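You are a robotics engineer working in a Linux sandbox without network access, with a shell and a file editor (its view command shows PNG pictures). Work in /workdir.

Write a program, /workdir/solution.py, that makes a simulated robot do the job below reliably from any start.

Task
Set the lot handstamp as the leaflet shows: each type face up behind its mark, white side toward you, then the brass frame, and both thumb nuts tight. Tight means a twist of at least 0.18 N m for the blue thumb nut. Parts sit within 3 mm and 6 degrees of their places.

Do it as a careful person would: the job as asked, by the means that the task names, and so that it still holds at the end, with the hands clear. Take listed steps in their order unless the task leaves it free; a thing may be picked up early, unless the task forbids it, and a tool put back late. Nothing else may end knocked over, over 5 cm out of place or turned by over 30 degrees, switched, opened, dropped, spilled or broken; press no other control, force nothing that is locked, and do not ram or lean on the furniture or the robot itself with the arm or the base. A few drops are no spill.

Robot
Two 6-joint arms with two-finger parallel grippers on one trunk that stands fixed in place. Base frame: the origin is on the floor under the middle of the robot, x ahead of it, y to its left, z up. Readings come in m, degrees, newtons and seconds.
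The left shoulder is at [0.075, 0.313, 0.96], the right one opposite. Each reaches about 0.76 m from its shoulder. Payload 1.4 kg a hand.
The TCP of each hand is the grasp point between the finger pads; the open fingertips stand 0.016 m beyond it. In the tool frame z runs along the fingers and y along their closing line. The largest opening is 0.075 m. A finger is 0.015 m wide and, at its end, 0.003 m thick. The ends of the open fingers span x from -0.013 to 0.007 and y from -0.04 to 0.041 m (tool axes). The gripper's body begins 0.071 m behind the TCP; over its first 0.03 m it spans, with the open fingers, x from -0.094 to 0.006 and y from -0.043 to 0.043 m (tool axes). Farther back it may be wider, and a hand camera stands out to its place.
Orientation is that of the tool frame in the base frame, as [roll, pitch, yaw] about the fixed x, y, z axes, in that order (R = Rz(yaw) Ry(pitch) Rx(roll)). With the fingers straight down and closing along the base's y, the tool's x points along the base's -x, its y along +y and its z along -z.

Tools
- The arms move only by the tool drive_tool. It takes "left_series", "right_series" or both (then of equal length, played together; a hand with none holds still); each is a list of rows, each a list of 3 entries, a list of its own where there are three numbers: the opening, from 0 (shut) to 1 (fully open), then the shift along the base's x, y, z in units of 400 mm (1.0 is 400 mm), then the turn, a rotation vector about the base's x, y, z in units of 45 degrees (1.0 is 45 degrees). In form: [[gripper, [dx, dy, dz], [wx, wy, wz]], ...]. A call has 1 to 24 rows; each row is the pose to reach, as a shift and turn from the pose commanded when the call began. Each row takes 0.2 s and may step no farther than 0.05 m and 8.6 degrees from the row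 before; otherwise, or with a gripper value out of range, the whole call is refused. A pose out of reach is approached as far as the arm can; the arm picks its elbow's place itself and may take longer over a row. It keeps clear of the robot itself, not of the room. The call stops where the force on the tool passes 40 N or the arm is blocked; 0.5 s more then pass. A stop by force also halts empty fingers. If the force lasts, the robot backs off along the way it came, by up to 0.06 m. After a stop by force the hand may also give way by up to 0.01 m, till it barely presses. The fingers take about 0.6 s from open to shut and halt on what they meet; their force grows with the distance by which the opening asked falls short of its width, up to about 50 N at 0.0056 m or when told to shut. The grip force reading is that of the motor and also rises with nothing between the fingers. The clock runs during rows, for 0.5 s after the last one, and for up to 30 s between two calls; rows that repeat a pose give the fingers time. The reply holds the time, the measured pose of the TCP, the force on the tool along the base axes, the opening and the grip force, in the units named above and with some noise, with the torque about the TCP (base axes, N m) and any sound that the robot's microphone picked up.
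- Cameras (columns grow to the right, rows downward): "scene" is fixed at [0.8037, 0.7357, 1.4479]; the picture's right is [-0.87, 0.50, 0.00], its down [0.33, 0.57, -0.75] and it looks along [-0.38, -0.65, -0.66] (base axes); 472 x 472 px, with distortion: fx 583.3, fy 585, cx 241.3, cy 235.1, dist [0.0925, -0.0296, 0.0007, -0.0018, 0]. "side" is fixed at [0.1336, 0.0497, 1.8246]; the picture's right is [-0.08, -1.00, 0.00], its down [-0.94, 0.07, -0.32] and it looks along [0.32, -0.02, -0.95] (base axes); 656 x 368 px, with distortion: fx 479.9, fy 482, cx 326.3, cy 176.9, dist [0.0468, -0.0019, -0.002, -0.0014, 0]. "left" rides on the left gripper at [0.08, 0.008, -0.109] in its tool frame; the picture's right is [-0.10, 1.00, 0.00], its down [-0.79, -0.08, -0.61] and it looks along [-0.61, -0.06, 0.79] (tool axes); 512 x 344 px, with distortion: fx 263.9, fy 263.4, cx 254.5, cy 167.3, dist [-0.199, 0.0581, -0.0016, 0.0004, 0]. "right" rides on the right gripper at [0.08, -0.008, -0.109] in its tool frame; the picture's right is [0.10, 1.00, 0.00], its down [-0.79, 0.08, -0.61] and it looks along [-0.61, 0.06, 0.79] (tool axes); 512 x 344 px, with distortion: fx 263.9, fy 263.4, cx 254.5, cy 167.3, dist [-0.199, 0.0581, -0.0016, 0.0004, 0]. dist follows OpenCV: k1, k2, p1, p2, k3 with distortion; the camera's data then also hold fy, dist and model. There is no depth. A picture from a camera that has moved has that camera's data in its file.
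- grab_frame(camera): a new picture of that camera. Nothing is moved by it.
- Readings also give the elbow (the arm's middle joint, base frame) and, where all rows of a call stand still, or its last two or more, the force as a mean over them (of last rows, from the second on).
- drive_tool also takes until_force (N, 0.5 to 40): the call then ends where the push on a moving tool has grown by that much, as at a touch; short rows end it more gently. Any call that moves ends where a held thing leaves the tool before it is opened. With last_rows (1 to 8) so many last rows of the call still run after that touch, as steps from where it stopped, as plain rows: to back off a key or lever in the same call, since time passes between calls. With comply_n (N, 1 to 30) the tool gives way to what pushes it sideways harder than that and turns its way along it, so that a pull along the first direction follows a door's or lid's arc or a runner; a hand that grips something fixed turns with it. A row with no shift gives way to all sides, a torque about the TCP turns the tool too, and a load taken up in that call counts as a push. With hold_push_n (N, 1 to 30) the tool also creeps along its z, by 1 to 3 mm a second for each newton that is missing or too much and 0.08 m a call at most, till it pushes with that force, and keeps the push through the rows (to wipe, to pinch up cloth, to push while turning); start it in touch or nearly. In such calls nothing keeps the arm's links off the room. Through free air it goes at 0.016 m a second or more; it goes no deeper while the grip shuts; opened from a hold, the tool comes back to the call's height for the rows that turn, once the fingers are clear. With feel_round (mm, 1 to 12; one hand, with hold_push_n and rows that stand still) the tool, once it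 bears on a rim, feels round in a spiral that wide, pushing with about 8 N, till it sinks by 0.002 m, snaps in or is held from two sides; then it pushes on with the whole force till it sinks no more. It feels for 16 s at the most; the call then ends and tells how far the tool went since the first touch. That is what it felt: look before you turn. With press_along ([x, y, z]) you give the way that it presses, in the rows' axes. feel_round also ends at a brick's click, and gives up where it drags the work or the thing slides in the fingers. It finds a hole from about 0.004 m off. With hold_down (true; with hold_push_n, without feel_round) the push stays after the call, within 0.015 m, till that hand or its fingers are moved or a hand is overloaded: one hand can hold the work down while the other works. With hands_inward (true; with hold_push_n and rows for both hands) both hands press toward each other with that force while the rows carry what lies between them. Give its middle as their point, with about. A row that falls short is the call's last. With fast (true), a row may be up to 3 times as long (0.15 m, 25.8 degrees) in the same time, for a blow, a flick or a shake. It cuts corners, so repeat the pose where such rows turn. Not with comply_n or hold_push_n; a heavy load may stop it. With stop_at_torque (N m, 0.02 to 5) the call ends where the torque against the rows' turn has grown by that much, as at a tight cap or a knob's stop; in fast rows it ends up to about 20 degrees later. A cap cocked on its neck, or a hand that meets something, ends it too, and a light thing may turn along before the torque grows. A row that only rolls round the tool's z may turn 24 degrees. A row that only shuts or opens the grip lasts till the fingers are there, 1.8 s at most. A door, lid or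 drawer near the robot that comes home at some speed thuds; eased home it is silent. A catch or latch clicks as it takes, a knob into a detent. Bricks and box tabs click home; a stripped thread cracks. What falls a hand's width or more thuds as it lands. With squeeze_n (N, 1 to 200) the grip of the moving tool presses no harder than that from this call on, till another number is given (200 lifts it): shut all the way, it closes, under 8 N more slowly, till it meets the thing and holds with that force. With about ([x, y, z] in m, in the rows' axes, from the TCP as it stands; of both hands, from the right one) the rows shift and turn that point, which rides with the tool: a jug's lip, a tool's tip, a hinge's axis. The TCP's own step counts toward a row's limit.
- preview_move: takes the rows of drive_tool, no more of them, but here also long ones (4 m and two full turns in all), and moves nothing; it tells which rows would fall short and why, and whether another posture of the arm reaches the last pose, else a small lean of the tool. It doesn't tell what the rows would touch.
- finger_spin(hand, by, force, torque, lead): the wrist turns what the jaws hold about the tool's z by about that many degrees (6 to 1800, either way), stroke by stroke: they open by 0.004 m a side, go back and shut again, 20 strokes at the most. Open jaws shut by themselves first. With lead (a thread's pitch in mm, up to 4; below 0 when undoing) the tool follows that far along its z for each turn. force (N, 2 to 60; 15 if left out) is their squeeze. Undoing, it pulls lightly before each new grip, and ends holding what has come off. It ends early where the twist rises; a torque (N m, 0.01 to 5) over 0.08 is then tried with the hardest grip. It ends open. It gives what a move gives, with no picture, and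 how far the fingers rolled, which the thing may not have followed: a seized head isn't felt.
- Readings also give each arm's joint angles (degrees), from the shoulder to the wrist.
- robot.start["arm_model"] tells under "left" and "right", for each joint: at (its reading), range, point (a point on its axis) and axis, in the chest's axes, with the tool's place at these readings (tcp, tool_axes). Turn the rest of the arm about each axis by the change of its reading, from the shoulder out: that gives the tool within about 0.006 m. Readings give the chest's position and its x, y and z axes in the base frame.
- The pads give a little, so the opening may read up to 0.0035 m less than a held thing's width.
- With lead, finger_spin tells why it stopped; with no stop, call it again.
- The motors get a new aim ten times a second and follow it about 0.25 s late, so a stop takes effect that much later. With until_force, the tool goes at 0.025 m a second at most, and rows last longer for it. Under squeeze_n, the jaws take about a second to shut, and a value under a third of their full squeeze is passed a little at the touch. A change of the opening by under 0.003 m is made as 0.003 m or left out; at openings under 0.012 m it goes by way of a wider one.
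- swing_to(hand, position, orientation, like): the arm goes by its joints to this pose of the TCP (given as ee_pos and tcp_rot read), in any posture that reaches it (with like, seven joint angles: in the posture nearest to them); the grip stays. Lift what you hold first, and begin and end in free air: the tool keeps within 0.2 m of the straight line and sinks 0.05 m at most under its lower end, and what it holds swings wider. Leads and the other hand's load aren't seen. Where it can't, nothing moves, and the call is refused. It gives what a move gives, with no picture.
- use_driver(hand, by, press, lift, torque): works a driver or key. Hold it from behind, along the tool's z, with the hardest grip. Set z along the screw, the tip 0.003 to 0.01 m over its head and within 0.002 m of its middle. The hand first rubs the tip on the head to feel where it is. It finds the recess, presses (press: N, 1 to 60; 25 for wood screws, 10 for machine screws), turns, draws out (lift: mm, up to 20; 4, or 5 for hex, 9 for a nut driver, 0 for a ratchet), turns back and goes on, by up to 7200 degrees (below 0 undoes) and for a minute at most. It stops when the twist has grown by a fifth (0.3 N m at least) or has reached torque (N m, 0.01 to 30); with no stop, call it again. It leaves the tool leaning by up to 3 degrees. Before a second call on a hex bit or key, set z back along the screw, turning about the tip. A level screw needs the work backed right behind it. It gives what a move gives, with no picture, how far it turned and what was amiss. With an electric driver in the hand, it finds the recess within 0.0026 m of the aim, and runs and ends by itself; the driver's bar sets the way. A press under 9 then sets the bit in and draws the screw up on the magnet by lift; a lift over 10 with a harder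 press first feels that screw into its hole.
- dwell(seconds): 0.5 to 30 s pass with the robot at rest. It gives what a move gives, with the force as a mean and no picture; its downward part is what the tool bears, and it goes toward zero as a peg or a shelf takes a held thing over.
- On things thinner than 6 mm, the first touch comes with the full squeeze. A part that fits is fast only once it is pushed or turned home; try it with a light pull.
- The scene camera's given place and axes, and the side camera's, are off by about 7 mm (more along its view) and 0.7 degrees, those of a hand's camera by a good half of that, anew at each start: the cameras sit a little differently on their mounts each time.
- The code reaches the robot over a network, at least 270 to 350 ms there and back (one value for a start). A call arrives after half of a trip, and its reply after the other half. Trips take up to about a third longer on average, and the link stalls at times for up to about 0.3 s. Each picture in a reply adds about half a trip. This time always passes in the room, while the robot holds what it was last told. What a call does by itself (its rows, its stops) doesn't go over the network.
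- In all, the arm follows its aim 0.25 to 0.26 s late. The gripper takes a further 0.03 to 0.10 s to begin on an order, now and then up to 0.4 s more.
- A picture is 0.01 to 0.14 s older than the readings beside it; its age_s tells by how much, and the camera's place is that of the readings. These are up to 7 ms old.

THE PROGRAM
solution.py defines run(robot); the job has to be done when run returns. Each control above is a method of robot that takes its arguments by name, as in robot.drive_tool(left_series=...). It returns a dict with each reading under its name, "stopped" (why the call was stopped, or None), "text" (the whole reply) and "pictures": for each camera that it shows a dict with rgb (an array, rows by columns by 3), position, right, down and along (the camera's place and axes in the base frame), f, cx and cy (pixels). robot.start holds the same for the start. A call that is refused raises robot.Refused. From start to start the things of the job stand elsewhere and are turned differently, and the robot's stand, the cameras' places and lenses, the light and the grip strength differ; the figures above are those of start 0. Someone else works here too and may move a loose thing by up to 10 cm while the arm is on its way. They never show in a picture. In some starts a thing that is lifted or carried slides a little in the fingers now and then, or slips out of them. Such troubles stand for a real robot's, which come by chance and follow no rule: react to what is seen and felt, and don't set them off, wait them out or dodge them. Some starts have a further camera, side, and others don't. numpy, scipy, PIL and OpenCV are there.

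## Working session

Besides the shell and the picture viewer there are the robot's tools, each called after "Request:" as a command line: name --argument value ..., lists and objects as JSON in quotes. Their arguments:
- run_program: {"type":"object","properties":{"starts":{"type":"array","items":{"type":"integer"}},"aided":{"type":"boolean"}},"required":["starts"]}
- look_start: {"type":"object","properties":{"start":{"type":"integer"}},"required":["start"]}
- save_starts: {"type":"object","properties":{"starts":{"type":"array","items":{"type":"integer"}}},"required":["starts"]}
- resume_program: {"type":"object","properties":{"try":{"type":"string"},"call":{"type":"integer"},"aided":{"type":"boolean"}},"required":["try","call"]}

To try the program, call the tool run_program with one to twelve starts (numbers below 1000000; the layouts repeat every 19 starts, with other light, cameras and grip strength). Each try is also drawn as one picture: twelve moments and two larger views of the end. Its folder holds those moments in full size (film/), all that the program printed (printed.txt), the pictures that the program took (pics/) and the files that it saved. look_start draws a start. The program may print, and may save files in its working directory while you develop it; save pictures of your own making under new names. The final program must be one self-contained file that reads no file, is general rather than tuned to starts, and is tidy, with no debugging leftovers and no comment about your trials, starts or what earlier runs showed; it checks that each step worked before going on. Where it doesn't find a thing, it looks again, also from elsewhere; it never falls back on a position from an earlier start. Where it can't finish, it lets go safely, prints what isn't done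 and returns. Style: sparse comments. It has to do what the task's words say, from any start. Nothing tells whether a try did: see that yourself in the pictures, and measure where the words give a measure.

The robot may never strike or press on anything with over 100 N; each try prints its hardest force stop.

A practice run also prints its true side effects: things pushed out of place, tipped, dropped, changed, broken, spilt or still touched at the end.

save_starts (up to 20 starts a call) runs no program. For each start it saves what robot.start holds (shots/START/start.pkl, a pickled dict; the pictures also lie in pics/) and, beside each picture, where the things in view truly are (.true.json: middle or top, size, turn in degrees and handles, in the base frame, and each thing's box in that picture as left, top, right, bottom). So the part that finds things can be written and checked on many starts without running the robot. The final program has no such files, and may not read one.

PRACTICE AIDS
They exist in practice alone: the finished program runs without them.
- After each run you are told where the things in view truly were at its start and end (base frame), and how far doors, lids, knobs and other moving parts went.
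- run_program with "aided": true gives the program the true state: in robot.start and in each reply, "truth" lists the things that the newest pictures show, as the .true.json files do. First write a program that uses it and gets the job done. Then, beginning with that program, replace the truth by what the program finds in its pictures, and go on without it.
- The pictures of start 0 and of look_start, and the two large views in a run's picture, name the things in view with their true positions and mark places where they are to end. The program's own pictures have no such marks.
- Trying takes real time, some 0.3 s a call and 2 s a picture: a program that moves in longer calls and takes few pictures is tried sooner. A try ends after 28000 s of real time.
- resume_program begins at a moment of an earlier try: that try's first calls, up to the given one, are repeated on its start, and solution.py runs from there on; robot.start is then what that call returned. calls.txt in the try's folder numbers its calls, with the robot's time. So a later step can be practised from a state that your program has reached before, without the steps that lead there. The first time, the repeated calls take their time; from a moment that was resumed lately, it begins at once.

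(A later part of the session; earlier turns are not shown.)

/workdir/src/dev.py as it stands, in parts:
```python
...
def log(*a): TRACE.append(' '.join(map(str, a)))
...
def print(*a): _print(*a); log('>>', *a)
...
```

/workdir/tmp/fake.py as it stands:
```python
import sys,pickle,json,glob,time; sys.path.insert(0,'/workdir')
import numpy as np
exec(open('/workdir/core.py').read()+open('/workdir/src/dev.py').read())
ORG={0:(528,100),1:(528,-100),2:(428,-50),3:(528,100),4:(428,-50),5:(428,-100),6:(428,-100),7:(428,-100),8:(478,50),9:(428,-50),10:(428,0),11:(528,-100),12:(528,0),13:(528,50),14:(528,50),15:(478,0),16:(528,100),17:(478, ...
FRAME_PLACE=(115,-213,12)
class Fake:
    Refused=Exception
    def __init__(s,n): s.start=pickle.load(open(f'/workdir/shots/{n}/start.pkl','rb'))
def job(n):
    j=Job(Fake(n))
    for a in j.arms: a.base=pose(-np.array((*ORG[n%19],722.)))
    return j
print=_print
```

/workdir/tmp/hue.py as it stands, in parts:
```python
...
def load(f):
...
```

```bash
cd /workdir && cat tmp/mm.py tmp/hue.py | head -60; python tmp/mm.py tmp/o.png 2 0.9 0 runs/039_start125/k093.jpg runs/039_start125/k094.jpg runs/039_start125/k131.jpg runs/039_start125/k132.jpg; sed -n 244,275p runs/039_start125/trace.txt | cut -c1-230
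```

```text
import sys,cv2,numpy as np
# mm.py out cols scale rot files...
out,cols,sc,rot=sys.argv[1],int(sys.argv[2]),float(sys.argv[3]),int(sys.argv[4])
ims=[]
for f in sys.argv[5:]:
    im=cv2.imread(f)
    if rot: im=im[::-1,::-1]
    im=cv2.resize(im,None,fx=sc,fy=sc,interpolation=cv2.INTER_CUBIC)
    cv2.putText(im,f.split('/')[-1],(5,18),0,0.55,(0,255,255),1)
    ims.append(im)
H=max(i.shape[0] for i in ims);W=max(i.shape[1] for i in ims)
rows=(len(ims)+cols-1)//cols
M=np.zeros((H*rows,W*cols,3),np.uint8)
for j,im in enumerate(ims): M[(j//cols)*H:(j//cols)*H+im.shape[0],(j%cols)*W:(j%cols)*W+im.shape[1]]=im
cv2.imwrite(out,M)
exec(open('/workdir/tmp/fake.py').read())
def load(f):
    d=pickle.load(open(f,'rb')); v=View(d['pic'],d['T']); v.hide_hand(d['T']@inv(d['mount']),d['opening'])
    B=[]
    for (name,T,doubt,held,seated),T2 in zip(d['bodies'],d['after']):
        b={'board':make_board,'block':make_block,'leaflet':make_leaflet}.get(name)
        b=b() if b else make_nut(T2) if name==NUT else make_frame(T2) if name==FRAME else make_type(name[-1],T2)
        b.T=T2; b.doubt=doubt; b.seated=seated; b.holder=held or None; B.append(b)
    if d.get('marks') is not None: B[1].print_edges=d['marks']
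    return d,v,B
if __name__=='__main__':
  for run in sorted(glob.glob('runs/03[57]_start*'))+sorted(glob.glob('runs/036_start*')):
    for side in ('left','right'):
        A=[];S=[]
        for f in sorted(glob.glob(run+'/k*.pkl'))[4::3]:
            d,v,B=load(f)
            if d['side']!=side or d['tint'] is None: continue
            B=[b for b in B if b.name!=UNREAD]
            p=paints(v,d['tint'])[BLACK]
            sc=Boxes([x for b in B for x in b.looks.placed(b.T)])
            rr,cc=np.nonzero(cv2.erode(((p>0.3)&(v.hidden==0)).astype(np.uint8),np.ones((5,5))))
            rr,cc=rr[::7],cc[::7]
            if not len(rr): continue
            reach,first,n=sc.cast(v.place,v.rays(np.c_[cc,rr]))
            L=np.log(cv2.GaussianBlur(v.smooth,(0,0),1.5)[rr,cc]+10)-d['tint']; F=np.c_[L.mean(1),L[:,2]-L[:,0]]
            m=sc.material[first]
            A+=list(F[(m==BLACK)&np.isfinite(reach)]); S+=list(F[np.isin(m,[MATERIALS.index('board'),MATERIALS.index('wood'),MATERIALS.index('rail')])&np.isfinite(reach)])
        if A and S:
            with np.printoptions(precision=2): print(run[5:],side,len(A),len(S),'type lvl',np.percentile(np.array(A)[:,0],[10,50,90]),'b-r',np.percentile(np.array(A)[:,1],[10,50,90]),'shadow lvl',np.percentile(np.array(S)[:,0],[10,50,90]),'b-r',np.percentile(np.array(S)[:,1],[10,50,90]))
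>> Trouble: the type 2 would not go into the slot
  clear_hand
     send 3 [5.2 22.5 59.3 | 8.1 -11.3 89.9] F[1.4, 2.5, 2.7] M[-0.04, -0.03, -0.03] o15.3 f18
    k123 r t747 0.74 [1.2 -0.4 -2.1 | 0.5 0.1 -0.3] block:76/187 4:67/35 7:50/64 2:74/54 held [6.5 21.3 57.1 | -0.3 -1.4 -0.1]  TRUE[-0.1 -4.4  3.2] y-1 t4/1
  put right [-56.0 0.0 0.0 | 0.0 0.0 0.0]
    k124 r t751 0.77 [-1.3 -1.5 1.0 | 0.5 -0.1 0.0] block:87/478 4:76/39 7:55/59 O:67/74 T:70/54 2:84/48 held [-58.6 -0.5 35.3 | 1.7 0.4 -0.2]  TRUE[ 0.5 -4.   3.9] y-1 t4/2
    k125 r t758 0.78 [1.2 -1.5 0.4 | 0.2 -0.2 -0.3] block:88/436 4:83/39 7:45/44 T:68/48 2:18/75  
    k126 r t758 0.81 [0.0 0.0 0.0 | 0.0 -0.0 0.0] block:89/427 4:83/39 7:63/41 T:66/49 2:63/87  
   stock -type 2[-56.2 -0.0 0.0 | 0.0 0.0 -0.2] +type 2[-56.0 -4.9 -0.0 | -0.0 -0.1 1.9]!
  check_line
  view_from [  0.  -22.   46.7] 50
    k127 r t764 0.81 [-2.4 2.0 -1.5 | 0.1 -0.5 0.0] block:77/326  
  offset type L[0.0 -49.6 15.8 | -0.0 0.0 -0.0] -> 0.3
  offset type O[0.0 -36.0 15.8 | -0.0 0.0 -0.0] -> -0.3
  offset type T[0.0 -21.9 15.8 | -0.0 0.0 -0.0] -> -0.4
  offset type 4[0.0 -8.7 15.8 | -0.0 0.0 -0.0] -> -1.4
  offset type 7[0.0 5.1 15.8 | -0.0 0.0 -0.0] -> -1.8
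  pick right type 2[-55.4 -5.4 -0.0 | -0.0 -0.1 0.4] y90 t10 c0.5
    k128 r t771 0.82 [2.2 -2.9 0.7 | 0.2 -0.0 -0.3] block:84/428 4:82/37 7:59/50 O:67/64 T:65/41 2:65/69  
    k129 r t774 0.84 [-0.1 -1.3 0.7 | 0.2 0.2 -0.0] block:92/458 L:77/103 4:81/45 7:71/57 O:65/95 T:66/72 2:80/86  
     send 2 [-57.7 -5.7 32.7 | 7.8 -7.6 90.2] F[0.0, 0.1, 0.7] M[0.03, -0.02, 0.0] o15.6 f19
    k130 r t779 0.78 [-1.0 0.2 0.1 | -0.0 0.1 0.2] block:95/461 L:77/128 4:66/58 7:54/58 O:71/95 T:72/79 9:43/107 2:94/35  
    k131 r t781 0.82 [0.4 0.2 -1.3 | 0.1 0.0 -0.0] block:84/479 4:78/42 7:65/39 O:67/79 T:67/57 2:77/41 held [-58.6 -4.8 41.7 | 1.7 0.8 0.5]  TRUE[ 0.4 -0.7 -0.4] y-1 t1/2
    k132 r t789 0.55 [-21.1 -7.1 -30.4 | -1.5 5.7 -0.2] block:67/180 4:61/44 7:14/14 O:72/39 T:64/52 2:93/18 held [-8.4 25.7 34.0 | 0.6 5.6 -0.4]  TRUE[-1.3 -0.5  0.3] y-1 t3/6
>> Trouble: something holds the right hand back
  clear_hand
     send 3 [-0.6 22.0 61.0 | 9.3 -2.3 89.6] F[-1.4, -0.1, -0.7] M[0.01, 0.0, -0.03] o15.6 f19
   STOP stopped in row 8 (right hand): the arm was blocked; the commanded pose is now the measured one
>> Trouble: stopped in row 8 (right hand): the arm was blocked; the commanded pose is now the measured one
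  clear_hand
     send 3 [6.4 25.8 69.7 | 8.5 -4.3 89.7] F[-0.8, -0.6, -1.0] M[-0.03, 0.0, -0.02] o15.6 f19
   STOP stopped in row 8 (right hand): the arm was blocked; the commanded pose is now the measured one
```

View /workdir/tmp/o.png

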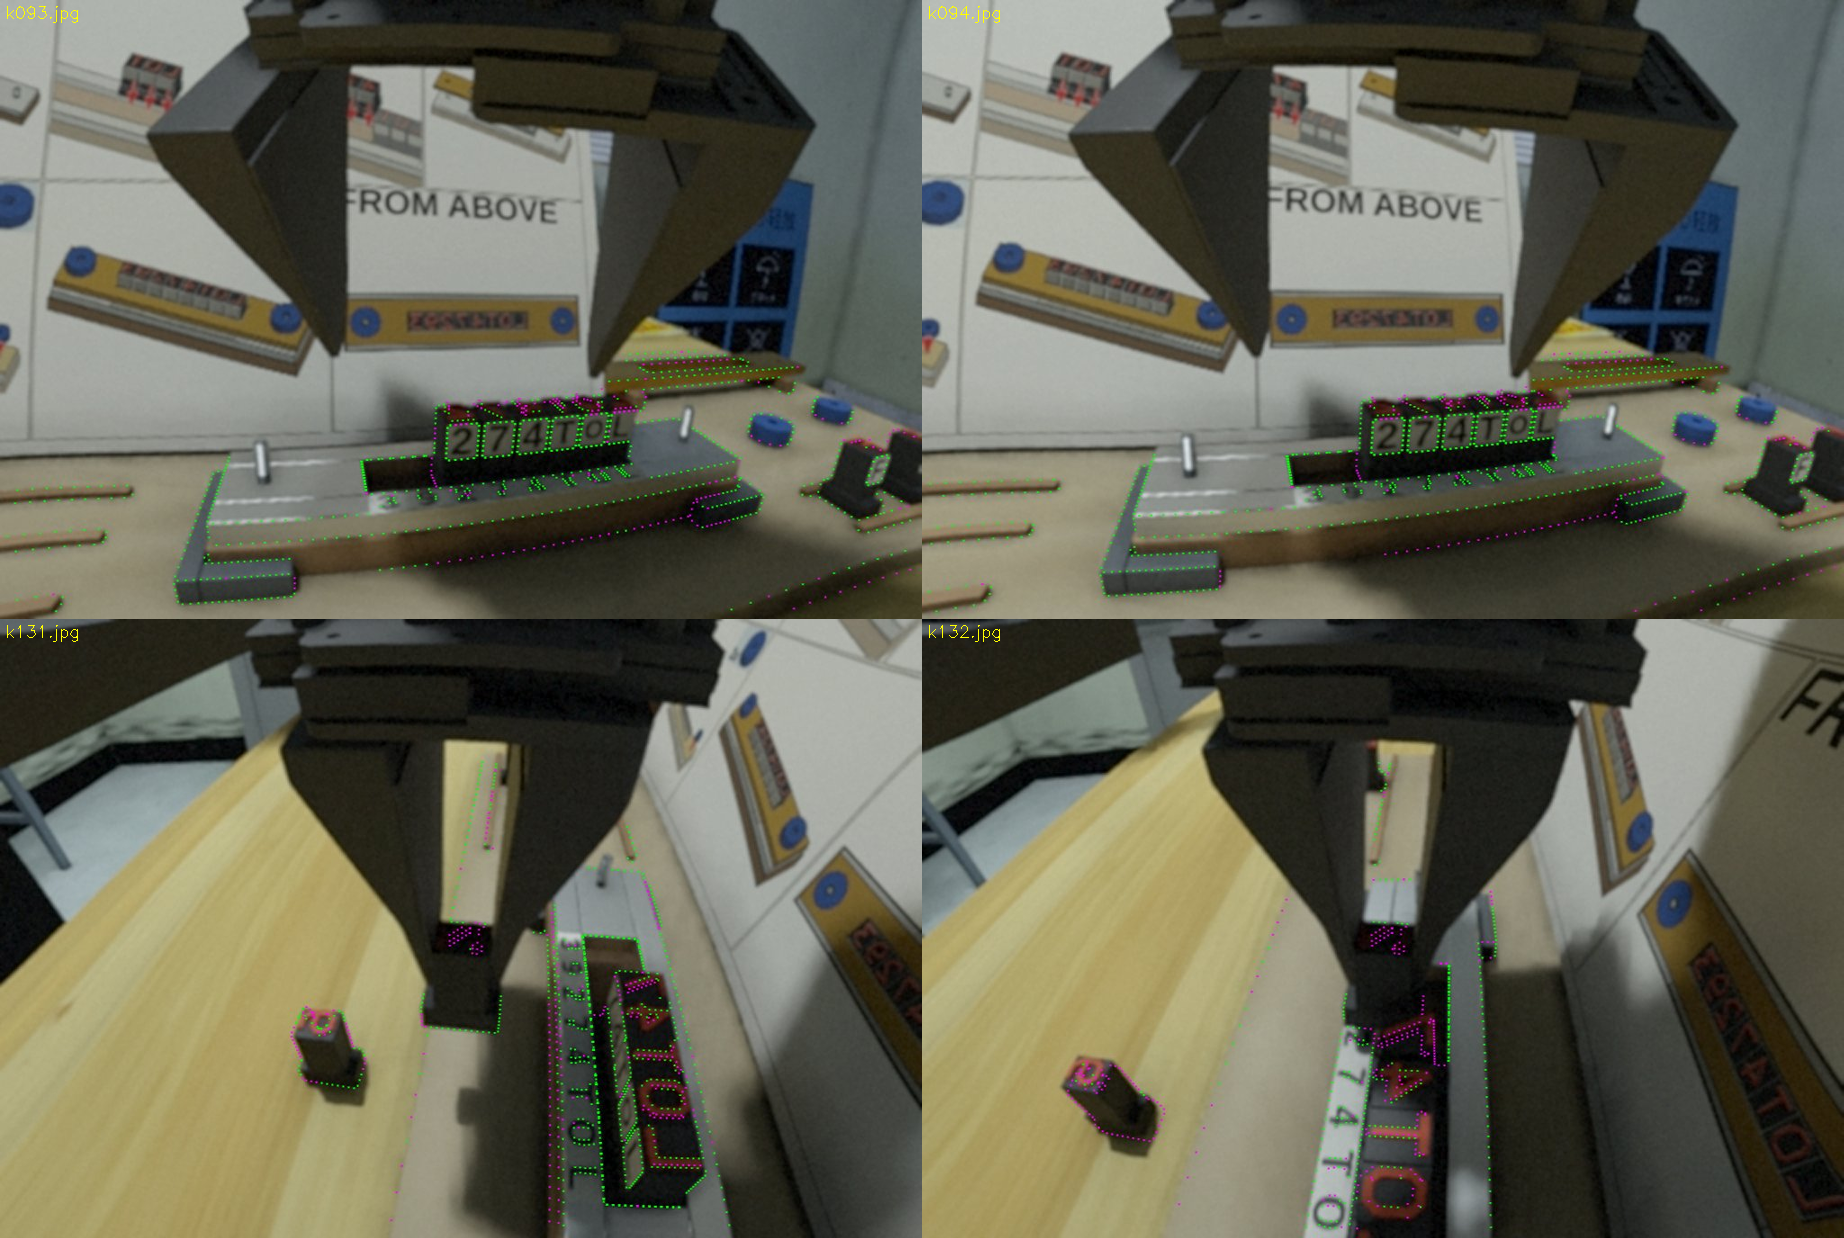

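```bash
cd /workdir && cat > tmp/lg.py <<'EOF'
import pickle,sys,numpy as np
np.set_printoptions(precision=1,suppress=True,linewidth=200)
L=pickle.load(open(sys.argv[1]+'/log.pkl','rb')); t0,t1=float(sys.argv[2]),float(sys.argv[3]); s=sys.argv[4]
for i,(k,kw,o) in enumerate(L):
    if 'clock' in o and t0<=o['clock']<=t1:
        rows=kw.get(s+'_series')
        print(i+1,k,len(rows) if rows else '', (np.array(rows[-1][1])*400) if rows else '', 't%.1f'%o['clock'],np.array(o[s+'_ee_pos'])*1000,np.array(o[s+'_tcp_rot']),o[s+'_joint angles'],o[s+'_contact_force'],(o['stopped'] or '')[:60])
EOF
python tmp/lg.py runs/039_start125 775 830 right; python - <<'EOF'
import pickle
L=pickle.load(open('/workdir/runs/039_start125/log.pkl','rb'))
for i,(k,kw,o) in enumerate(L):
    if 'clock' in o and 783<=o['clock']<=800: print(i+1,o['text'][:900]); print()
EOF
```

```text
360 drive_tool 3 [  0.9  -1.4 -21.5] t776.7 [464.4 -95.7 759.8] [-178.1   13.8  -93.8] [27.5, 49.4, 0.0, 84.6, 37.1, 79.2, -57.6] [0.8, 0.7, 1.3] 
361 drive_tool 2 [0. 0. 0.] t778.9 [462.4 -96.4 756.6] [-178.3   13.7  -93.7] [27.6, 49.6, 0.0, 85.1, 36.7, 79.2, -57.8] [0.0, 0.1, 0.7] 
363 drive_tool 4 [ 5.9  2.7 57.6] t781.2 [463.4 -96.5 799.9] [-178.7   13.4  -93.8] [27.5, 45.6, 0.0, 81.3, 44.9, 79.2, -57.8] [-0.2, 0.0, -0.9] 
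365 drive_tool 14 [56.1 26.1  2.3] t785.6 [539.1 -57.2 821.6] [-177.9   14.   -94.3] [27.5, 71.3, 0.0, 27.4, 72.0, 79.3, -57.1] [-3.3, -1.4, 0.5] 
367 dwell   t787.5 [528.1 -60.7 796.7] [179.   12.8 -95. ] [27.4, 72.2, 0.0, 31.2, 70.5, 78.7, -57.1] [-10.4, -5.3, -2.3] 
369 dwell   t789.3 [525.9 -62.1 794.1] [178.5  12.5 -95.1] [27.4, 72.2, 0.0, 31.8, 70.5, 78.7, -57.1] [-13.0, -5.6, -2.4] 
371 drive_tool 2 [ 11.6   2.2 -14.3] t791.9 [523.8 -68.1 777.4] [177.7  10.6 -94.9] [27.3, 74.1, 0.0, 31.9, 70.3, 79.8, -57.6] [3.4, 1.5, -0.7] 
372 drive_tool 3 [0. 0. 0.] t793.4 [528.4 -65.9 787.1] [179.2  11.5 -94.6] [27.3, 72.5, 0.0, 32.8, 69.2, 79.8, -57.6] [-1.4, -0.1, -0.7] 
373 drive_tool 8 [-0.9 -0.3 25. ] t796.0 [537.5 -61.4 798. ] [-178.8   12.6  -94.3] [27.4, 73.2, 0.0, 29.0, 70.1, 80.0, -57.6] [0.8, 0.3, -0.7] stopped in row 8 (right hand): the arm was blocked; the comm
374 swing_to   t797.0 [535.5 -62.3 796.9] [-179.1   12.4  -94.3] [27.4, 72.4, 0.0, 30.8, 69.4, 79.9, -57.6] [-0.1, 0.0, 0.0] 
375 drive_tool 3 [0. 0. 0.] t798.5 [535.4 -62.1 796.7] [-179.1   12.4  -94.3] [27.4, 72.5, 0.0, 30.7, 69.4, 79.9, -57.6] [-0.8, -0.6, -1.0] 
376 drive_tool 8 [ 6.1  2.8 40.3] t800.8 [535.6 -61.4 795.6] [-179.    12.5  -94.3] [27.5, 72.2, 0.0, 31.6, 68.7, 80.0, -57.4] [1.6, 1.1, 0.0] stopped in row 8 (right hand): the arm was blocked; the comm
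377 swing_to   t801.8 [533.6 -62.4 783.7] [-179.9   12.   -94.5] [27.4, 73.7, 0.0, 31.2, 68.6, 79.9, -57.5] [1.5, 1.1, -1.4] 
378 drive_tool 3 [0. 0. 0.] t803.3 [532.8 -63.  788.9] [-179.7   12.1  -94.5] [27.4, 72.6, 0.0, 32.4, 68.3, 79.9, -57.4] [0.7, 0.2, -0.1] 
379 drive_tool 8 [-0.7 -0.8 33.5] t805.8 [528.9 -65.1 789.3] [179.3  11.4 -94.8] [27.4, 72.8, 0.0, 31.8, 69.9, 80.0, -57.4] [-3.4, -1.9, 1.7] stopped in row 8 (right hand): the arm was blocked; the comm
380 swing_to   t806.9 [526.8 -65.8 784.2] [178.8  11.1 -94.8] [27.5, 73.2, 0.0, 32.0, 69.8, 80.0, -57.4] [1.8, 0.3, -0.1] 
381 drive_tool 3 [0. 0. 0.] t808.3 [526.3 -66.  783.2] [178.7  11.  -94.9] [27.5, 73.2, 0.0, 32.3, 69.7, 80.0, -57.4] [2.5, 0.6, -0.6] 
382 drive_tool 7 [ 2.4  0.9 29.5] t810.8 [534.8 -61.7 796.7] [-179.2   12.3  -94.6] [27.4, 72.4, 0.0, 30.8, 69.5, 80.0, -57.3] [-0.8, -0.5, 1.6] stopped in row 7 (right hand): the arm was blocked; the comm
383 swing_to   t811.8 [532.2 -63.5 789.7] [-180.    11.8  -94.8] [27.4, 73.0, 0.0, 31.1, 69.5, 80.0, -57.3] [-1.1, 0.2, -0.3] 
384 drive_tool 3 [0. 0. 0.] t813.2 [534.9 -61.1 797.2] [-179.2   12.3  -94.5] [27.5, 72.6, 0.0, 30.2, 69.8, 80.0, -57.3] [1.9, 1.8, -0.2] 
385 drive_tool 8 [ 6.3  2.9 44.9] t815.8 [542.6 -57.5 798. ] [-177.4   13.2  -93.9] [27.5, 72.6, 0.0, 30.1, 68.0, 80.2, -57.4] [-0.5, -1.8, 0.1] stopped in row 8 (right hand): the force on the tool passed 
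386 swing_to   t816.9 [542.7 -58.  797.3] [-177.4   13.2  -94. ] [27.5, 72.8, 0.0, 30.0, 68.0, 80.1, -57.4] [0.8, 0.3, 1.4] 
387 drive_tool 3 [0. 0. 0.] t818.3 [541.8 -57.8 797.5] [-177.5   13.2  -94. ] [27.5, 72.5, 0.0, 30.7, 67.7, 80.2, -57.4] [-1.5, -1.2, -0.7] 
388 drive_tool 9 [ 1.7  0.5 40.1] t820.7 [535.3 -61.2 798.4] [-178.7   12.4  -94.5] [27.5, 71.5, 0.0, 32.3, 68.4, 80.2, -57.1] [-2.3, -1.2, 2.9] stopped in row 8 (right hand): the arm was blocked; the comm
389 swing_to   t821.8 [532.8 -62.2 788.3] [-179.9   11.8  -94.7] [27.5, 73.6, 0.0, 30.4, 69.5, 80.1, -57.2] [-1.0, -0.2, -1.2] 
390 drive_tool 3 [0. 0. 0.] t823.2 [532.4 -62.9 789.8] [-179.9   11.7  -94.7] [27.5, 73.1, 0.0, 31.0, 69.5, 80.2, -57.1] [1.6, 1.5, -0.5] 
391 drive_tool 8 [ 4.5  1.9 26.9] t825.5 [542.3 -57.  804.8] [-177.1   13.2  -94.1] [27.6, 71.8, 0.0, 30.3, 68.3, 80.3, -57.1] [-5.2, -2.4, 4.4] stopped in row 8 (right hand): the arm was blocked; the comm
392 swing_to   t826.6 [539.2 -58.6 797.5] [-178.    12.7  -94.3] [27.7, 72.5, 0.0, 30.6, 68.4, 80.4, -57.1] [3.5, 1.8, 0.8] 
393 drive_tool 3 [0. 0. 0.] t828.0 [541.7 -57.6 802.2] [-177.2   13.2  -94.2] [27.6, 71.7, 0.0, 31.1, 67.8, 80.3, -57.1] [-1.2, -0.8, -0.9] 
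365 clock: 785.6
left_ee_pos: [0.2293, 0.4802, 0.955]
left_tcp_rot: [179.6, 0.9, -178.6]
left_contact_force: [0.4, 0.0, 0.5]
left_wrist_torque: [0.0, 0.02, 0.02]
left_opening: 0.0294
left_finger_force: 0.0
left_joint angles: [-40.5, 1.1, 0.0, 109.0, 68.9, 89.8, -39.0]
left_elbow: [0.0791, 0.3161, 1.2242]
right_ee_pos: [0.5391, -0.0572, 0.8216]
right_tcp_rot: [-177.9, 14.0, -94.3]
right_contact_force: [-3.3, -1.4, 0.5]
right_wrist_torque: [0.05, -0.13, 0.01]
right_opening: 0.0156
right_finger_force: 18.4
right_joint angles: [27.5, 71.3, 0.0, 27.4, 72.0, 79.3, -57.1]
right_elbow: [0.3, -0.1751, 1.0449]
right joints allow a turn about the tool's z of: [0.0, -60.0]
chest position: [0.0001, -0.0001, 0.9599]
chest axes: [[1.0, 0.0, -0.0001], [0.0, 1.0, 0.0], [0.0001, 0.0, 1.0]]

367 clock: 787.5
left_ee_pos: [0.2293, 0.4802, 0.955]
left_tcp_rot: [179.6, 0.9, -178.6]
left_contact_force: [0.1, -0.1, -0.1]
left_mean force: [0.08, -0.24, -0.19]
left_wrist_torque: [-0.03, 0.0, -0.02]
left_opening: 0.0294
left_finger_force: 0.1
left_joint angles: [-40.5, 1.1, 0.0, 109.0, 68.9, 89.8, -39.0]
left_elbow: [0.0791, 0.3161, 1.2242]
right_ee_pos: [0.5281, -0.0607, 0.7967]
right_tcp_rot: [179.0, 12.8, -95.0]
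right_contact_force: [-10.4, -5.3, -2.3]
right_mean force: [-6.73, -3.11, -0.87]
right_wrist_torque: [0.09, -0.17, 0.0]
right_opening: 0.0156
right_finger_force: 18.5
right_joint angles: [27.4, 72.2, 0.0, 31.2, 70.5, 78.7, -57.1]
right_elbow: [0.3012, -0.1749, 1.0411]
chest position: [0.0001, -0.0001, 0.9599]
chest axes: [[1.0, 0.0, 0.0], [0.0, 1.0, 0.0], [0.0, 0.0, 1.0]]

369 clock: 789.3
left_ee_pos: [0.2293, 0.4802, 0.955]
left_tcp_rot: [179.6, 0.9, -178.6]
left_contact_force: [0.7, -1.0, 0.1]
left_mean force: [0.06, 0.27, -0.13]
left_wrist_torque: [0.01, 0.02, -0.01]
left_opening: 0.0294
left_finger_force: 0.2
left_joint angles: [-40.5, 1.1, 0.0, 109.0, 68.9, 89.8, -39.0]
left_elbow: [0.0791, 0.3161, 1.2242]
right_ee_pos: [0.5259, -0.0621, 0.7941]
right_tcp_rot: [178.5, 12.5, -95.1]
right_contact_force: [-13.0, -5.6, -2.4]
right_mean force: [-12.79, -6.25, -2.03]
right_wrist_torque: [0.09, -0.2, -0.02]
right_opening: 0.0156
right_finger_force: 18.6
right_joint angles: [27.4, 72.2, 0.0, 31.8, 70.5, 78.7, -57.1]
right_elbow: [0.3012, -0.1749, 1.0411]
chest position: [0.0001, -0.0001, 0.9599]
chest axes: [[1.0, 0.0, 0.0], [0.0, 1.0, 0.0], [0.0, 0.0, 1.0]]

371 clock: 791.9
left_ee_pos: [0.2293, 0.4802, 0.955]
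left_tcp_rot: [179.6, 0.9, -178.6]
left_contact_force: [-0.2, 0.2, -1.2]
left_wrist_torque: [0.0, 0.05, 0.02]
left_opening: 0.0294
left_finger_force: 0.1
left_joint angles: [-40.5, 1.1, 0.0, 109.0, 68.9, 89.8, -39.0]
left_elbow: [0.0791, 0.3161, 1.2242]
right_ee_pos: [0.5238, -0.0681, 0.7774]
right_tcp_rot: [177.7, 10.6, -94.9]
right_contact_force: [3.4, 1.5, -0.7]
right_wrist_torque: [0.0, 0.02, -0.05]
right_opening: 0.0156
right_finger_force: 19.3
right_joint angles: [27.3, 74.1, 0.0, 31.9, 70.3, 79.8, -57.6]
right_elbow: [0.3029, -0.1741, 1.0319]
right joints allow a turn about the tool's z of: [10.0, -60.0]
chest position: [0.0001, -0.0001, 0.9599]
chest axes: [[1.0, 0.0, 0.0], [0.0, 1.0, 0.0], [0.0, 0.0, 1.0]]

372 clock: 793.4
left_ee_pos: [0.2293, 0.4802, 0.955]
left_tcp_rot: [179.6, 0.9, -178.6]
left_contact_force: [-0.7, 0.1, 0.2]
left_mean force: [-0.19, -0.05, -0.08]
left_wrist_torque: [0.03, -0.01, 0.03]
left_opening: 0.0294
left_finger_force: 0.1
left_joint angles: [-40.5, 1.1, 0.0, 109.0, 68.9, 89.8, -39.0]
left_elbow: [0.0791, 0.3161, 1.2242]
right_ee_pos: [0.5284, -0.0659, 0.7871]
right_tcp_rot: [179.2, 11.5, -94.6]
right_contact_force: [-1.4, -0.1, -0.7]
right_mean force: [2.34, 1.06, -0.04]
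right_wrist_torque: [0.01, 0.0, -0.03]
right_opening: 0.0156
right_finger_force: 19.0
right_joint angles: [27.3, 72.5, 0.0, 32.8, 69.2, 79.8, -57.6]
right_elbow: [0.301, -0.175, 1.0389]
right joints allow a turn about the tool's z of: [10.0, -60.0]
chest position: [0.0001, -0.0001, 0.9599]
chest axes: [[1.0, 0.0, 0.0], [0.0, 1.0, 0.0], [0.0, 0.0, 1.0]]

373 clock: 796.0
left_ee_pos: [0.2293, 0.4803, 0.955]
left_tcp_rot: [179.5, 0.9, -178.6]
left_contact_force: [0.4, -0.2, 0.3]
left_wrist_torque: [-0.03, -0.01, 0.0]
left_opening: 0.0294
left_finger_force: 0.1
left_joint angles: [-40.5, 1.1, 0.0, 109.0, 68.9, 89.8, -39.0]
left_elbow: [0.0791, 0.3161, 1.2242]
right_ee_pos: [0.5375, -0.0614, 0.798]
right_tcp_rot: [-178.8, 12.6, -94.3]
right_contact_force: [0.8, 0.3, -0.7]
right_wrist_torque: [0.0, -0.04, 0.04]
right_opening: 0.0156
right_finger_force: 18.5
right_joint angles: [27.4, 73.2, 0.0, 29.0, 70.1, 80.0, -57.6]
right_elbow: [0.3019, -0.1749, 1.0362]
right joints allow a turn about the tool's z of: [10.0, -60.0]
chest position: [0.0001, -0.0001, 0.9599]
chest axes: [[1.0, 0.0, 0.0], [0.0, 1.0, 0.0], [0.0, 0.0, 1.0]]
stops so far: 1
stopped in row 8 (right hand): the arm was blocked; the commanded pose is now the measured one

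374 clock: 797.0
left_ee_pos: [0.2293, 0.4803, 0.955]
left_tcp_rot: [179.5, 0.9, -178.6]
left_contact_force: [-0.2, -0.5, 0.1]
left_wrist_torque: [0.01, 0.02, 0.01]
left_opening: 0.0294
left_finger_force: 0.1
left_joint angles: [-40.5, 1.1, 0.0, 109.0, 68.9, 89.8, -39.0]
left_elbow: [0.0791, 0.3161, 1.2242]
right_ee_pos: [0.5355, -0.0623, 0.7969]
right_tcp_rot: [-179.1, 12.4, -94.3]
right_contact_force: [-0.1, 0.0, 0.0]
right_wrist_torque: [0.03, 0.02, 0.0]
right_opening: 0.0156
right_finger_force: 19.0
right_joint angles: [27.4, 72.4, 0.0, 30.8, 69.4, 79.9, -57.6]
right_elbow: [0.301, -0.1748, 1.04]
chest position: [0.0001, -0.0001, 0.9599]
chest axes: [[1.0, 0.0, 0.0], [0.0, 1.0, 0.0], [0.0, 0.0, 1.0]]
stops so far: 1

375 clock: 798.5
left_ee_pos: [0.2293, 0.4803, 0.955]
left_tcp_rot: [179.5, 0.9, -178.6]
left_contact_force: [0.8, -1.0, 0.4]
left_mean force: [-0.13, 0.05, -0.05]
left_wrist_torque: [0.04, 0.0, 0.02]
left_opening: 0.0294
left_finger_force: 0.0
left_joint angles: [-40.5, 1.1, 0.0, 109.0, 68.9, 89.8, -39.0]
left_elbow: [0.0791, 0.3161, 1.2242]
right_ee_pos: [0.5354, -0.0621, 0.7967]
right_tcp_rot: [-179.1, 12.4, -94.3]
right_contact_force: [-0.8, -0.6, -1.0]
right_mean force: [-1.66, -0.63, -0.42]
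right_wrist_torque: [-0.03, 0.0, -0.02]
right_opening: 0.0156
right_finger_force: 18.9
right_joint angles: [27.4, 72.5, 0.0, 30.7, 69.4, 79.9, -57.6]
right_elbow: [0.301, -0.1748, 1.04]
right joints allow a turn about the tool's z of: [10.0, -60.0]
chest position: [0.0001, -0.0001, 0.9599]
chest axes: [[1.0, 0.0, 0.0], [0.0, 1.0, 0.0], [0.0, 0.0, 1.0]]
stops so far: 1
```

```bash
cd /workdir && ls runs/039_start125 | grep -v "^k[0-9]" | head -40; ls runs/039_start125/film; python - <<'EOF'
import pickle
s=pickle.load(open('/workdir/shots/0/start.pkl','rb'))
print(s['arm_model']['right']['range'])
EOF
python tmp/lg.py runs/039_start125 828 900 right | cut -c1-200 | tail -22; cat runs/039_start125/printed.txt | tail -30 | cut -c1-250
```

```text
c0.ck
c136.ck
c178.ck
c220.ck
c25.ck
c386.ck
c422.ck
c47.ck
c72.ck
c96.ck
calls.txt
film
film.png
log.pkl
pics
printed.txt
solution.py
trace.txt
00_0s.png
01_28s.png
02_87s.png
03_114s.png
04_165s.png
05_206s.png
06_291s.png
07_368s.png
08_516s.png
09_641s.png
10_835s.png
11_881s.png
[[-148.0, 173.0], [-88.0, 118.0], [0.0, 0.0], [2.0, 175.0], [-88.0, 88.0], [2.0, 178.0], [-118.0, 118.0]]
397 drive_tool 7 [-1.8 -1.3 41.1] t835.1 [537.4 -61.1 787.6] [-178.9   12.   -94.6] [27.6, 74.3, 0.0, 29.1, 69.2, 80.5, -57.1] [2.0, 1.1, -1.0] stopped in row 7 (right hand): the arm was blocked; the 
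398 swing_to   t836.2 [535.1 -61.9 782. ] [-179.4   11.7  -94.7] [27.6, 74.1, 0.0, 30.8, 68.3, 80.4, -57.1] [1.2, 0.9, -0.4] 
399 drive_tool 3 [0. 0. 0.] t837.6 [535.1 -62.  782.1] [-179.4   11.7  -94.7] [27.6, 74.1, 0.0, 30.8, 68.3, 80.4, -57.1] [2.2, 1.6, -0.5] 
400 drive_tool 7 [-0.8 -0.8 38.8] t840.0 [544.5 -57.8 804.4] [-176.3   13.4  -94.1] [27.5, 71.0, 0.0, 32.2, 66.6, 80.6, -57.1] [1.6, 2.0, -0.3] stopped in row 7 (right hand): the arm was blocked; the 
401 swing_to   t841.1 [534.9 -61.2 784.3] [-179.2   11.7  -94.6] [27.7, 73.5, 0.0, 31.5, 67.9, 80.6, -57.0] [0.2, -0.3, 0.1] 
402 drive_tool 3 [0. 0. 0.] t842.5 [542.5 -57.9 798.8] [-177.1   12.9  -94.3] [27.6, 72.3, 0.0, 30.7, 67.6, 80.6, -57.0] [1.2, 1.1, -0.4] 
403 drive_tool 9 [ 0.  -0.3 36. ] t844.9 [542.4 -58.1 794.2] [-177.3   12.8  -94.3] [27.6, 72.6, 0.0, 31.2, 67.1, 80.6, -57.0] [3.6, 2.4, -0.6] stopped in row 8 (right hand): the arm was blocked; the 
404 swing_to   t846.0 [538.7 -59.7 789.4] [-178.3   12.2  -94.5] [27.7, 73.5, 0.0, 30.4, 68.1, 80.6, -57.0] [-0.1, -0.2, 0.6] 
405 drive_tool 3 [0. 0. 0.] t847.4 [540.5 -59.1 789.7] [-178.    12.4  -94.5] [27.6, 73.8, 0.0, 29.7, 68.1, 80.6, -57.0] [1.9, 1.4, -0.4] 
406 drive_tool 8 [ 0.5 -0.1 37.3] t849.7 [534.8 -62.1 786. ] [-178.9   11.7  -94.6] [27.6, 72.5, 0.0, 33.1, 67.2, 80.7, -57.0] [0.0, 0.1, -1.8] stopped in row 8 (right hand): the arm was blocked; the 
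407 swing_to   t850.8 [529.1 -64.6 776.2] [179.7  10.8 -94.9] [27.7, 73.5, 0.0, 33.3, 67.6, 80.7, -57.0] [2.9, 1.4, -0.1] 
408 drive_tool 3 [0. 0. 0.] t852.2 [531.7 -63.6 777.8] [-179.8   11.2  -94.8] [27.7, 73.2, 0.0, 33.5, 67.0, 80.7, -57.0] [3.0, 0.8, -0.1] 
409 drive_tool 6 [-4.3 -2.7 27.2] t854.3 [549.  -55.2 812.2] [-175.3   13.8  -93.8] [27.6, 71.5, 0.0, 29.4, 67.7, 80.8, -57.1] [-16.3, -7.9, 3.0] 
411 dwell   t856.6 [542.7 -57.7 799.1] [-176.9   12.8  -94.2] [27.7, 72.0, 0.0, 31.2, 67.2, 80.9, -57.0] [3.4, 2.6, 0.5] 
413 dwell   t858.5 [540.9 -58.7 797.2] [-177.3   12.6  -94.3] [27.7, 72.0, 0.0, 31.7, 67.2, 80.9, -57.0] [4.0, 1.6, -0.9] 
415 drive_tool 16 [-57.4 -32.8 -24.8] t863.7 [490.3 -87.2 791.8] [-172.2   21.4  -92. ] [25.5, 44.6, 0.0, 86.6, 31.5, 75.0, -58.7] [0.1, 0.0, 1.2] 
417 drive_tool 3 [-13.7  -6.8 -36.7] t866.4 [489.1 -88.  776.7] [-171.8   22.1  -91.9] [25.4, 45.5, 0.0, 89.0, 27.6, 74.6, -58.7] [-1.1, 0.3, 11.6] 
418 drive_tool 12 [ 8.8  2.1 -0.6] t869.7 [490.6 -87.4 776.8] [-171.5   22.3  -92.5] [25.3, 45.5, 0.0, 89.2, 26.9, 74.7, -58.0] [-3.0, -1.3, 10.1] 
419 drive_tool 2 [0. 0. 0.] t871.1 [489.  -88.3 766.6] [-172.    21.9  -92.2] [25.4, 46.8, 0.0, 89.1, 26.3, 74.7, -58.5] [-2.6, -0.3, 5.8] 
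420 drive_tool 5 [26.4 13.3 68.9] t873.0 [504.6 -80.7 806.2] [-167.1   24.3  -90.7] [25.4, 42.2, 0.0, 88.7, 26.1, 74.8, -58.0] [-0.7, -0.5, 0.0] 
422 drive_tool 4 [14.7  7.4 35. ] t876.1 [520.4 -74.5 840.1] [-162.1   26.3  -88.8] [25.3, 39.0, 0.0, 87.6, 25.4, 74.9, -57.9] [-0.9, 0.7, -1.1] 
423 drive_tool 20 [-263.  -404.    89.1] t881.0 [ 265.4 -477.9  940. ] [-174.1    7.9  176.3] [-35.5, -0.5, 0.0, 113.6, 57.0, 90.9, -31.5] [0.2, -0.9, 1.0] 
Trouble: a pose is out of the right hand's reach
Trouble: the type 2 does not sit right
Trouble: the type 2 would not go into the slot
Trouble: something holds the right hand back
Trouble: stopped in row 8 (right hand): the arm was blocked; the commanded pose is now the measured one
Trouble: stopped in row 8 (right hand): the arm was blocked; the commanded pose is now the measured one
Trouble: stopped in row 8 (right hand): the arm was blocked; the commanded pose is now the measured one
Trouble: stopped in row 7 (right hand): the arm was blocked; the commanded pose is now the measured one
Trouble: stopped in row 8 (right hand): the force on the tool passed its limit at 40 N (the readings are from after the stop); the commanded pose is now the measured one
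Stopped: stopped in row 8 (right hand): the force on the tool passed its limit at 40 N (the readings are from after the stop); the commanded pose is now the measured one
Trouble: stopped in row 8 (right hand): the arm was blocked; the commanded pose is now the measured one
Trouble: stopped in row 8 (right hand): the arm was blocked; the commanded pose is now the measured one
Trouble: stopped in row 8 (right hand): the arm was blocked; the commanded pose is now the measured one
Trouble: stopped in row 7 (right hand): the arm was blocked; the commanded pose is now the measured one
Trouble: stopped in row 7 (right hand): the arm was blocked; the commanded pose is now the measured one
Trouble: stopped in row 8 (right hand): the arm was blocked; the commanded pose is now the measured one
Trouble: stopped in row 8 (right hand): the arm was blocked; the commanded pose is now the measured one
Not done: type 2, type 9, type 3, brass frame, 2 tight nuts
```

```bash
cd /workdir && python tmp/mm.py tmp/o.png 3 1.3 0 runs/039_start125/film/09_641s.png runs/039_start125/film/10_835s.png runs/039_start125/film/11_881s.png; ls runs/039_start125/pics | tail -5
```

```text
463_right.png
465_right.json
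465_right.png
470_right.json
470_right.png
```

View /workdir/tmp/o.png

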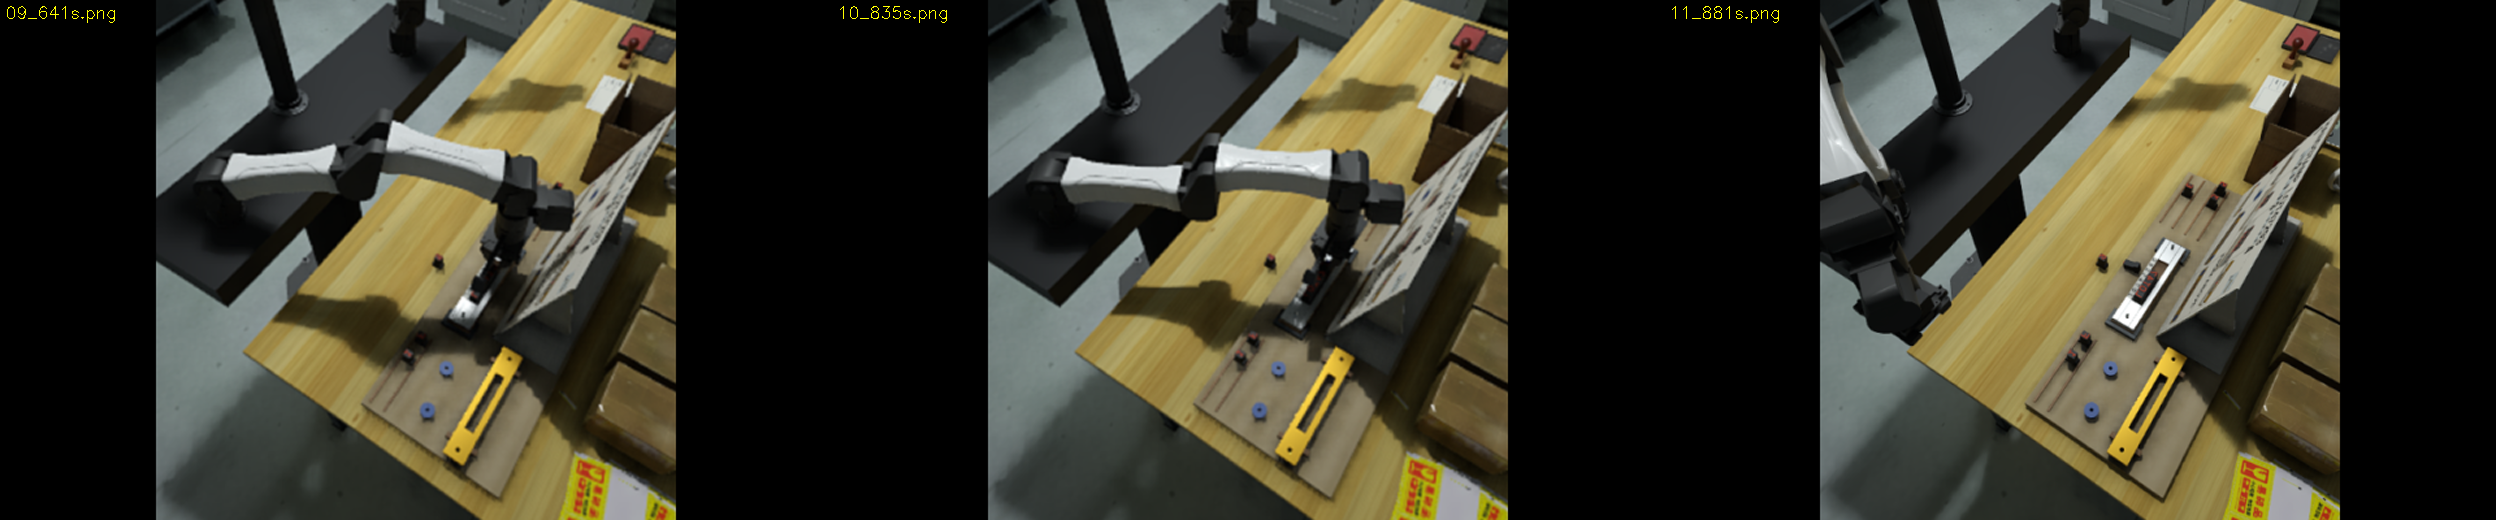

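```bash
cd /workdir && cat > tmp/el.py <<'EOF'
import pickle,glob,numpy as np
for f in sorted(glob.glob('runs/0[23]*_start*/log.pkl')):
    try: L=pickle.load(open(f,'rb'))
    except Exception as e: continue
    for s in ('left','right'):
        J=np.array([o[s+'_joint angles']+[o['clock'],i+1,k=='dwell',bool(o['stopped'])] for i,(k,kw,o) in enumerate(L) if s+'_joint angles' in o and k!='grab_frame'])
        if not len(J): continue
        m=J[:,3]<40
        if m.any():
            j=J[J[:,3].argmin()]
            print(f[5:-8],s,'n<40:',m.sum(),'n<34',(J[:,3]<34).sum(),'dwells',int(J[m,9].sum()),'stops',int(J[m,10].sum()),'min',j[:9].tolist())
EOF
python tmp/el.py; grep -c dwell runs/039_start12*/calls.txt
```

```text
runs/039_start120/calls.txt:3
runs/039_start121/calls.txt:0
runs/039_start122/calls.txt:3
runs/039_start123/calls.txt:0
runs/039_start124/calls.txt:4
runs/039_start125/calls.txt:6Traceback (most recent call last):
  File "/workdir/tmp/el.py", line 6, in <module>
    J=np.array([o[s+'_joint angles']+[o['clock'],i+1,k=='dwell',bool(o['stopped'])] for i,(k,kw,o) in enumerate(L) if s+'_joint angles' in o and k!='grab_frame'])
                                                                                          ^^^^^^^^
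ValueError: too many values to unpack (expected 3)
```

```bash
cd /workdir && sed -i 's/for i,(k,kw,o) in enumerate(L)/for i,(k,kw,o,*_) in enumerate(L)/' tmp/el.py && python tmp/el.py 2>&1 | tail -40
```

```text
Traceback (most recent call last):
  File "/workdir/tmp/el.py", line 6, in <module>
    J=np.array([o[s+'_joint angles']+[o['clock'],i+1,k=='dwell',bool(o['stopped'])] for i,(k,kw,o,*_) in enumerate(L) if s+'_joint angles' in o and k!='grab_frame'])
                                                                                          ^^^^^^^^^^^
ValueError: not enough values to unpack (expected at least 3, got 0)
```

```bash
cd /workdir && sed -i "s/    for s in ('left','right'):/    if not isinstance(L,list) or not L or not all(isinstance(x,tuple) and len(x)==3 for x in L): continue\n    for s in ('left','right'):/" tmp/el.py && python tmp/el.py 2>&1 | tail -40
```

```text
033_start100 left n<40: 18 n<34 16 dwells 0 stops 0 min [47.5, 75.8, 0.0, 22.0, 71.1, 79.2, -43.9, 161.1, 74.0]
033_start111 left n<40: 80 n<34 55 dwells 0 stops 0 min [20.6, 81.9, 0.0, 14.2, 82.9, 79.0, 107.0, 423.9, 250.0]
035_start100 left n<40: 2 n<34 0 dwells 1 stops 0 min [49.3, 66.4, 0.0, 38.6, 47.1, 68.3, -37.4, 500.8, 247.0]
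035_start111 left n<40: 78 n<34 34 dwells 1 stops 0 min [19.2, 79.5, 0.0, 17.5, 87.8, 99.2, 105.4, 863.9, 362.0]
037_start103 left n<40: 1 n<34 0 dwells 0 stops 0 min [36.7, 66.8, 0.0, 37.1, 70.0, 80.3, -52.4, 678.2, 298.0]
037_start106 right n<40: 7 n<34 0 dwells 2 stops 0 min [25.5, 66.5, 0.0, 37.6, 71.3, 77.2, -59.4, 374.5, 178.0]
037_start108 left n<40: 2 n<34 0 dwells 0 stops 0 min [19.6, 72.0, 0.0, 39.2, 70.9, 76.8, 113.2, 508.2, 212.0]
037_start108 right n<40: 21 n<34 4 dwells 0 stops 0 min [27.9, 76.7, 0.0, 30.8, 55.0, 53.2, -58.1, 380.7, 154.0]
037_start111 left n<40: 17 n<34 5 dwells 1 stops 0 min [18.2, 77.6, 0.0, 25.6, 84.1, 91.9, 104.5, 385.2, 180.0]
039_start120 right n<40: 2 n<34 0 dwells 0 stops 0 min [42.3, 68.3, 0.0, 37.6, 62.9, 75.2, -46.5, 222.1, 101.0]
039_start122 left n<40: 2 n<34 0 dwells 1 stops 0 min [37.2, 66.2, 0.0, 36.9, 69.0, 78.6, -51.8, 514.0, 249.0]
039_start124 left n<40: 1 n<34 0 dwells 0 stops 0 min [44.1, 65.5, 0.0, 39.2, 68.0, 77.9, -42.1, 549.9, 264.0]
039_start125 right n<40: 59 n<34 45 dwells 5 stops 12 min [27.5, 71.3, 0.0, 27.4, 72.0, 79.3, -57.1, 785.6, 365.0]
```

```bash
cd /workdir && sed -n 360,372p runs/039_start125/calls.txt | cut -c1-200; cat src/x12.py; cat mk.sh; python - <<'EOF'
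import pickle,numpy as np
np.set_printoptions(precision=1,suppress=True,linewidth=200)
L=pickle.load(open('/workdir/runs/039_start125/log.pkl','rb'))
k,kw,o=L[364]
for r in kw['right_series']: print(r[0],np.array(r[1])*400,np.array(r[2])*45)
for i in (408,410,412,384): print(i+1,L[i][2]['right_contact_force'],L[i][2]['right_wrist_torque'],L[i][2]['text'].split('chest axes')[1][50:])
print(L[365][2].keys(), L[365][2].get('text')[:600])
EOF
```

```text
360 776.7 s drive_tool
361 778.9 s drive_tool
362 779.2 s grab_frame
363 781.2 s drive_tool
364 781.6 s grab_frame
365 785.6 s drive_tool
366 786.0 s grab_frame
367 787.5 s dwell
368 787.8 s grab_frame
369 789.3 s dwell
370 789.6 s grab_frame
371 791.9 s drive_tool
372 793.4 s drive_tool
def main(robot):
    job = Dev(robot); job.survey(); arm = job.arms[0]; job.use(arm)
    L = pose((66.5, 0, 2), turn(Y * 15 * DEG))
    for yaw, tilt, y, xs in ((-90, 0, 200, range(0, 46, 3)), (0, 0, 100, range(-50, 0, 3)), (-90, 30, 100, range(0, 46, 3))):
        job.travel(arm, grip_pose((xs[0] - 10, y, 60), yaw, tilt), 30); job.look(arm)
        for x in xs:
            goal = grip_pose((x, y, 60), yaw, tilt)
            arm.tremble([goal] * 2, strength=1.0, fade=4)
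            with contextlib.suppress(Unseen): job.look(arm)
            q = carried(inv(L), arm.motor_rims(arm.tool)); miss = gap(arm.tool, goal)
            print(yaw, tilt, x, 'pen %.1f' % q[:, 0].max(), s6(miss), (arm.aim - arm.reading) / DEG, arm.reply['left_contact_force'])
            if norm(miss[3:]) > 3 * DEG or norm(miss[:3]) > 8: break
        arm.slide(grip_pose((xs[0] - 10, y, 60), yaw, tilt))
#!/bin/bash
cd /workdir; cat src/[a-h]_*.py > core.py; cat core.py src/dev.py "$@" > solution.py; python -m py_compile solution.py
0.0 [ -3.7   1.5 -12.5] [-1.   2.2 -0.4]
0.0 [ 1.1  8.2 -9.2] [-1.3  2.8 -0.4]
0.0 [ 5.2 14.4 -5.9] [-1.6  3.5 -0.5]
0.0 [ 8.7 20.3 -2.7] [-1.9  4.1 -0.6]
0.0 [11.5 26.   0.5] [-2.3  4.8 -0.7]
0.0 [14.9 30.5  3.1] [-2.5  5.2 -0.8]
0.0 [24.9 28.2  3.4] [-2.5  5.1 -0.6]
0.0 [31.9 28.8  3.7] [-2.5  5.  -0.6]
0.0 [38.2 29.   3.7] [-2.6  5.  -0.6]
0.0 [43.9 28.8  3.6] [-2.6  5.  -0.6]
0.0 [49.  28.1  3.3] [-2.6  4.9 -0.6]
0.0 [53.3 27.1  2.8] [-2.6  4.9 -0.6]
0.0 [55.5 26.3  2.4] [-2.6  4.9 -0.6]
0.0 [56.1 26.1  2.3] [-2.6  4.9 -0.6]
409 [-16.3, -7.9, 3.0] [0.15, -0.21, -0.03] 0.0, 1.0]]
stops so far: 12, the hardest at 40 N
411 [3.4, 2.6, 0.5] [-0.04, 0.0, -0.01] 0]]
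stops so far: 12, the hardest at 40 N
413 [4.0, 1.6, -0.9] [-0.01, 0.01, 0.01] 0]]
stops so far: 12, the hardest at 40 N
385 [-0.5, -1.8, 0.1] [0.02, 0.0, 0.03] 0]]
stops so far: 5, the hardest at 40 N
stopped in row 8 (right hand): the force on the tool passed its limit at 40 N (the readings are from after the stop); the commanded pose is now the measured one
dict_keys(['stopped', 'text', 'taken', 'truth']) taken
```

```bash
cd /workdir && cat > src/x13.py <<'EOF'
def main(robot):
    L = pickle.load(open('/workdir/runs/039_start125/log.pkl', 'rb'))
    def show(n, o): print(n, 't%.1f' % o['clock'], np.array(o['right_ee_pos']) * 1000, o['right_tcp_rot'], o['right_joint angles'], o['right_contact_force'], o['right_wrist_torque'], o['stopped'] or '')
    show('start', robot.start)
    show('move', robot.drive_tool(**L[364][1]))
    for i in range(14):
        show('dwell', robot.dwell(seconds=0.5))
        if i in (0, 5):
            for c in ('scene', 'side', 'right'):
                try: robot.grab_frame(camera=c)
                except Exception as e: print(e)
    for d in ((-5, -2.5, 0), (-5, -2.5, 0), (-5, -2.5, 0), (-5, -2.5, 0)):
        show('back', robot.drive_tool(right_series=[[0, [x / 400 for x in d], [0, 0, 0]]] * 2))
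        for i in range(3): show('dwell', robot.dwell(seconds=0.5))
EOF
./mk.sh src/x13.py
```

```text
(no output)
```

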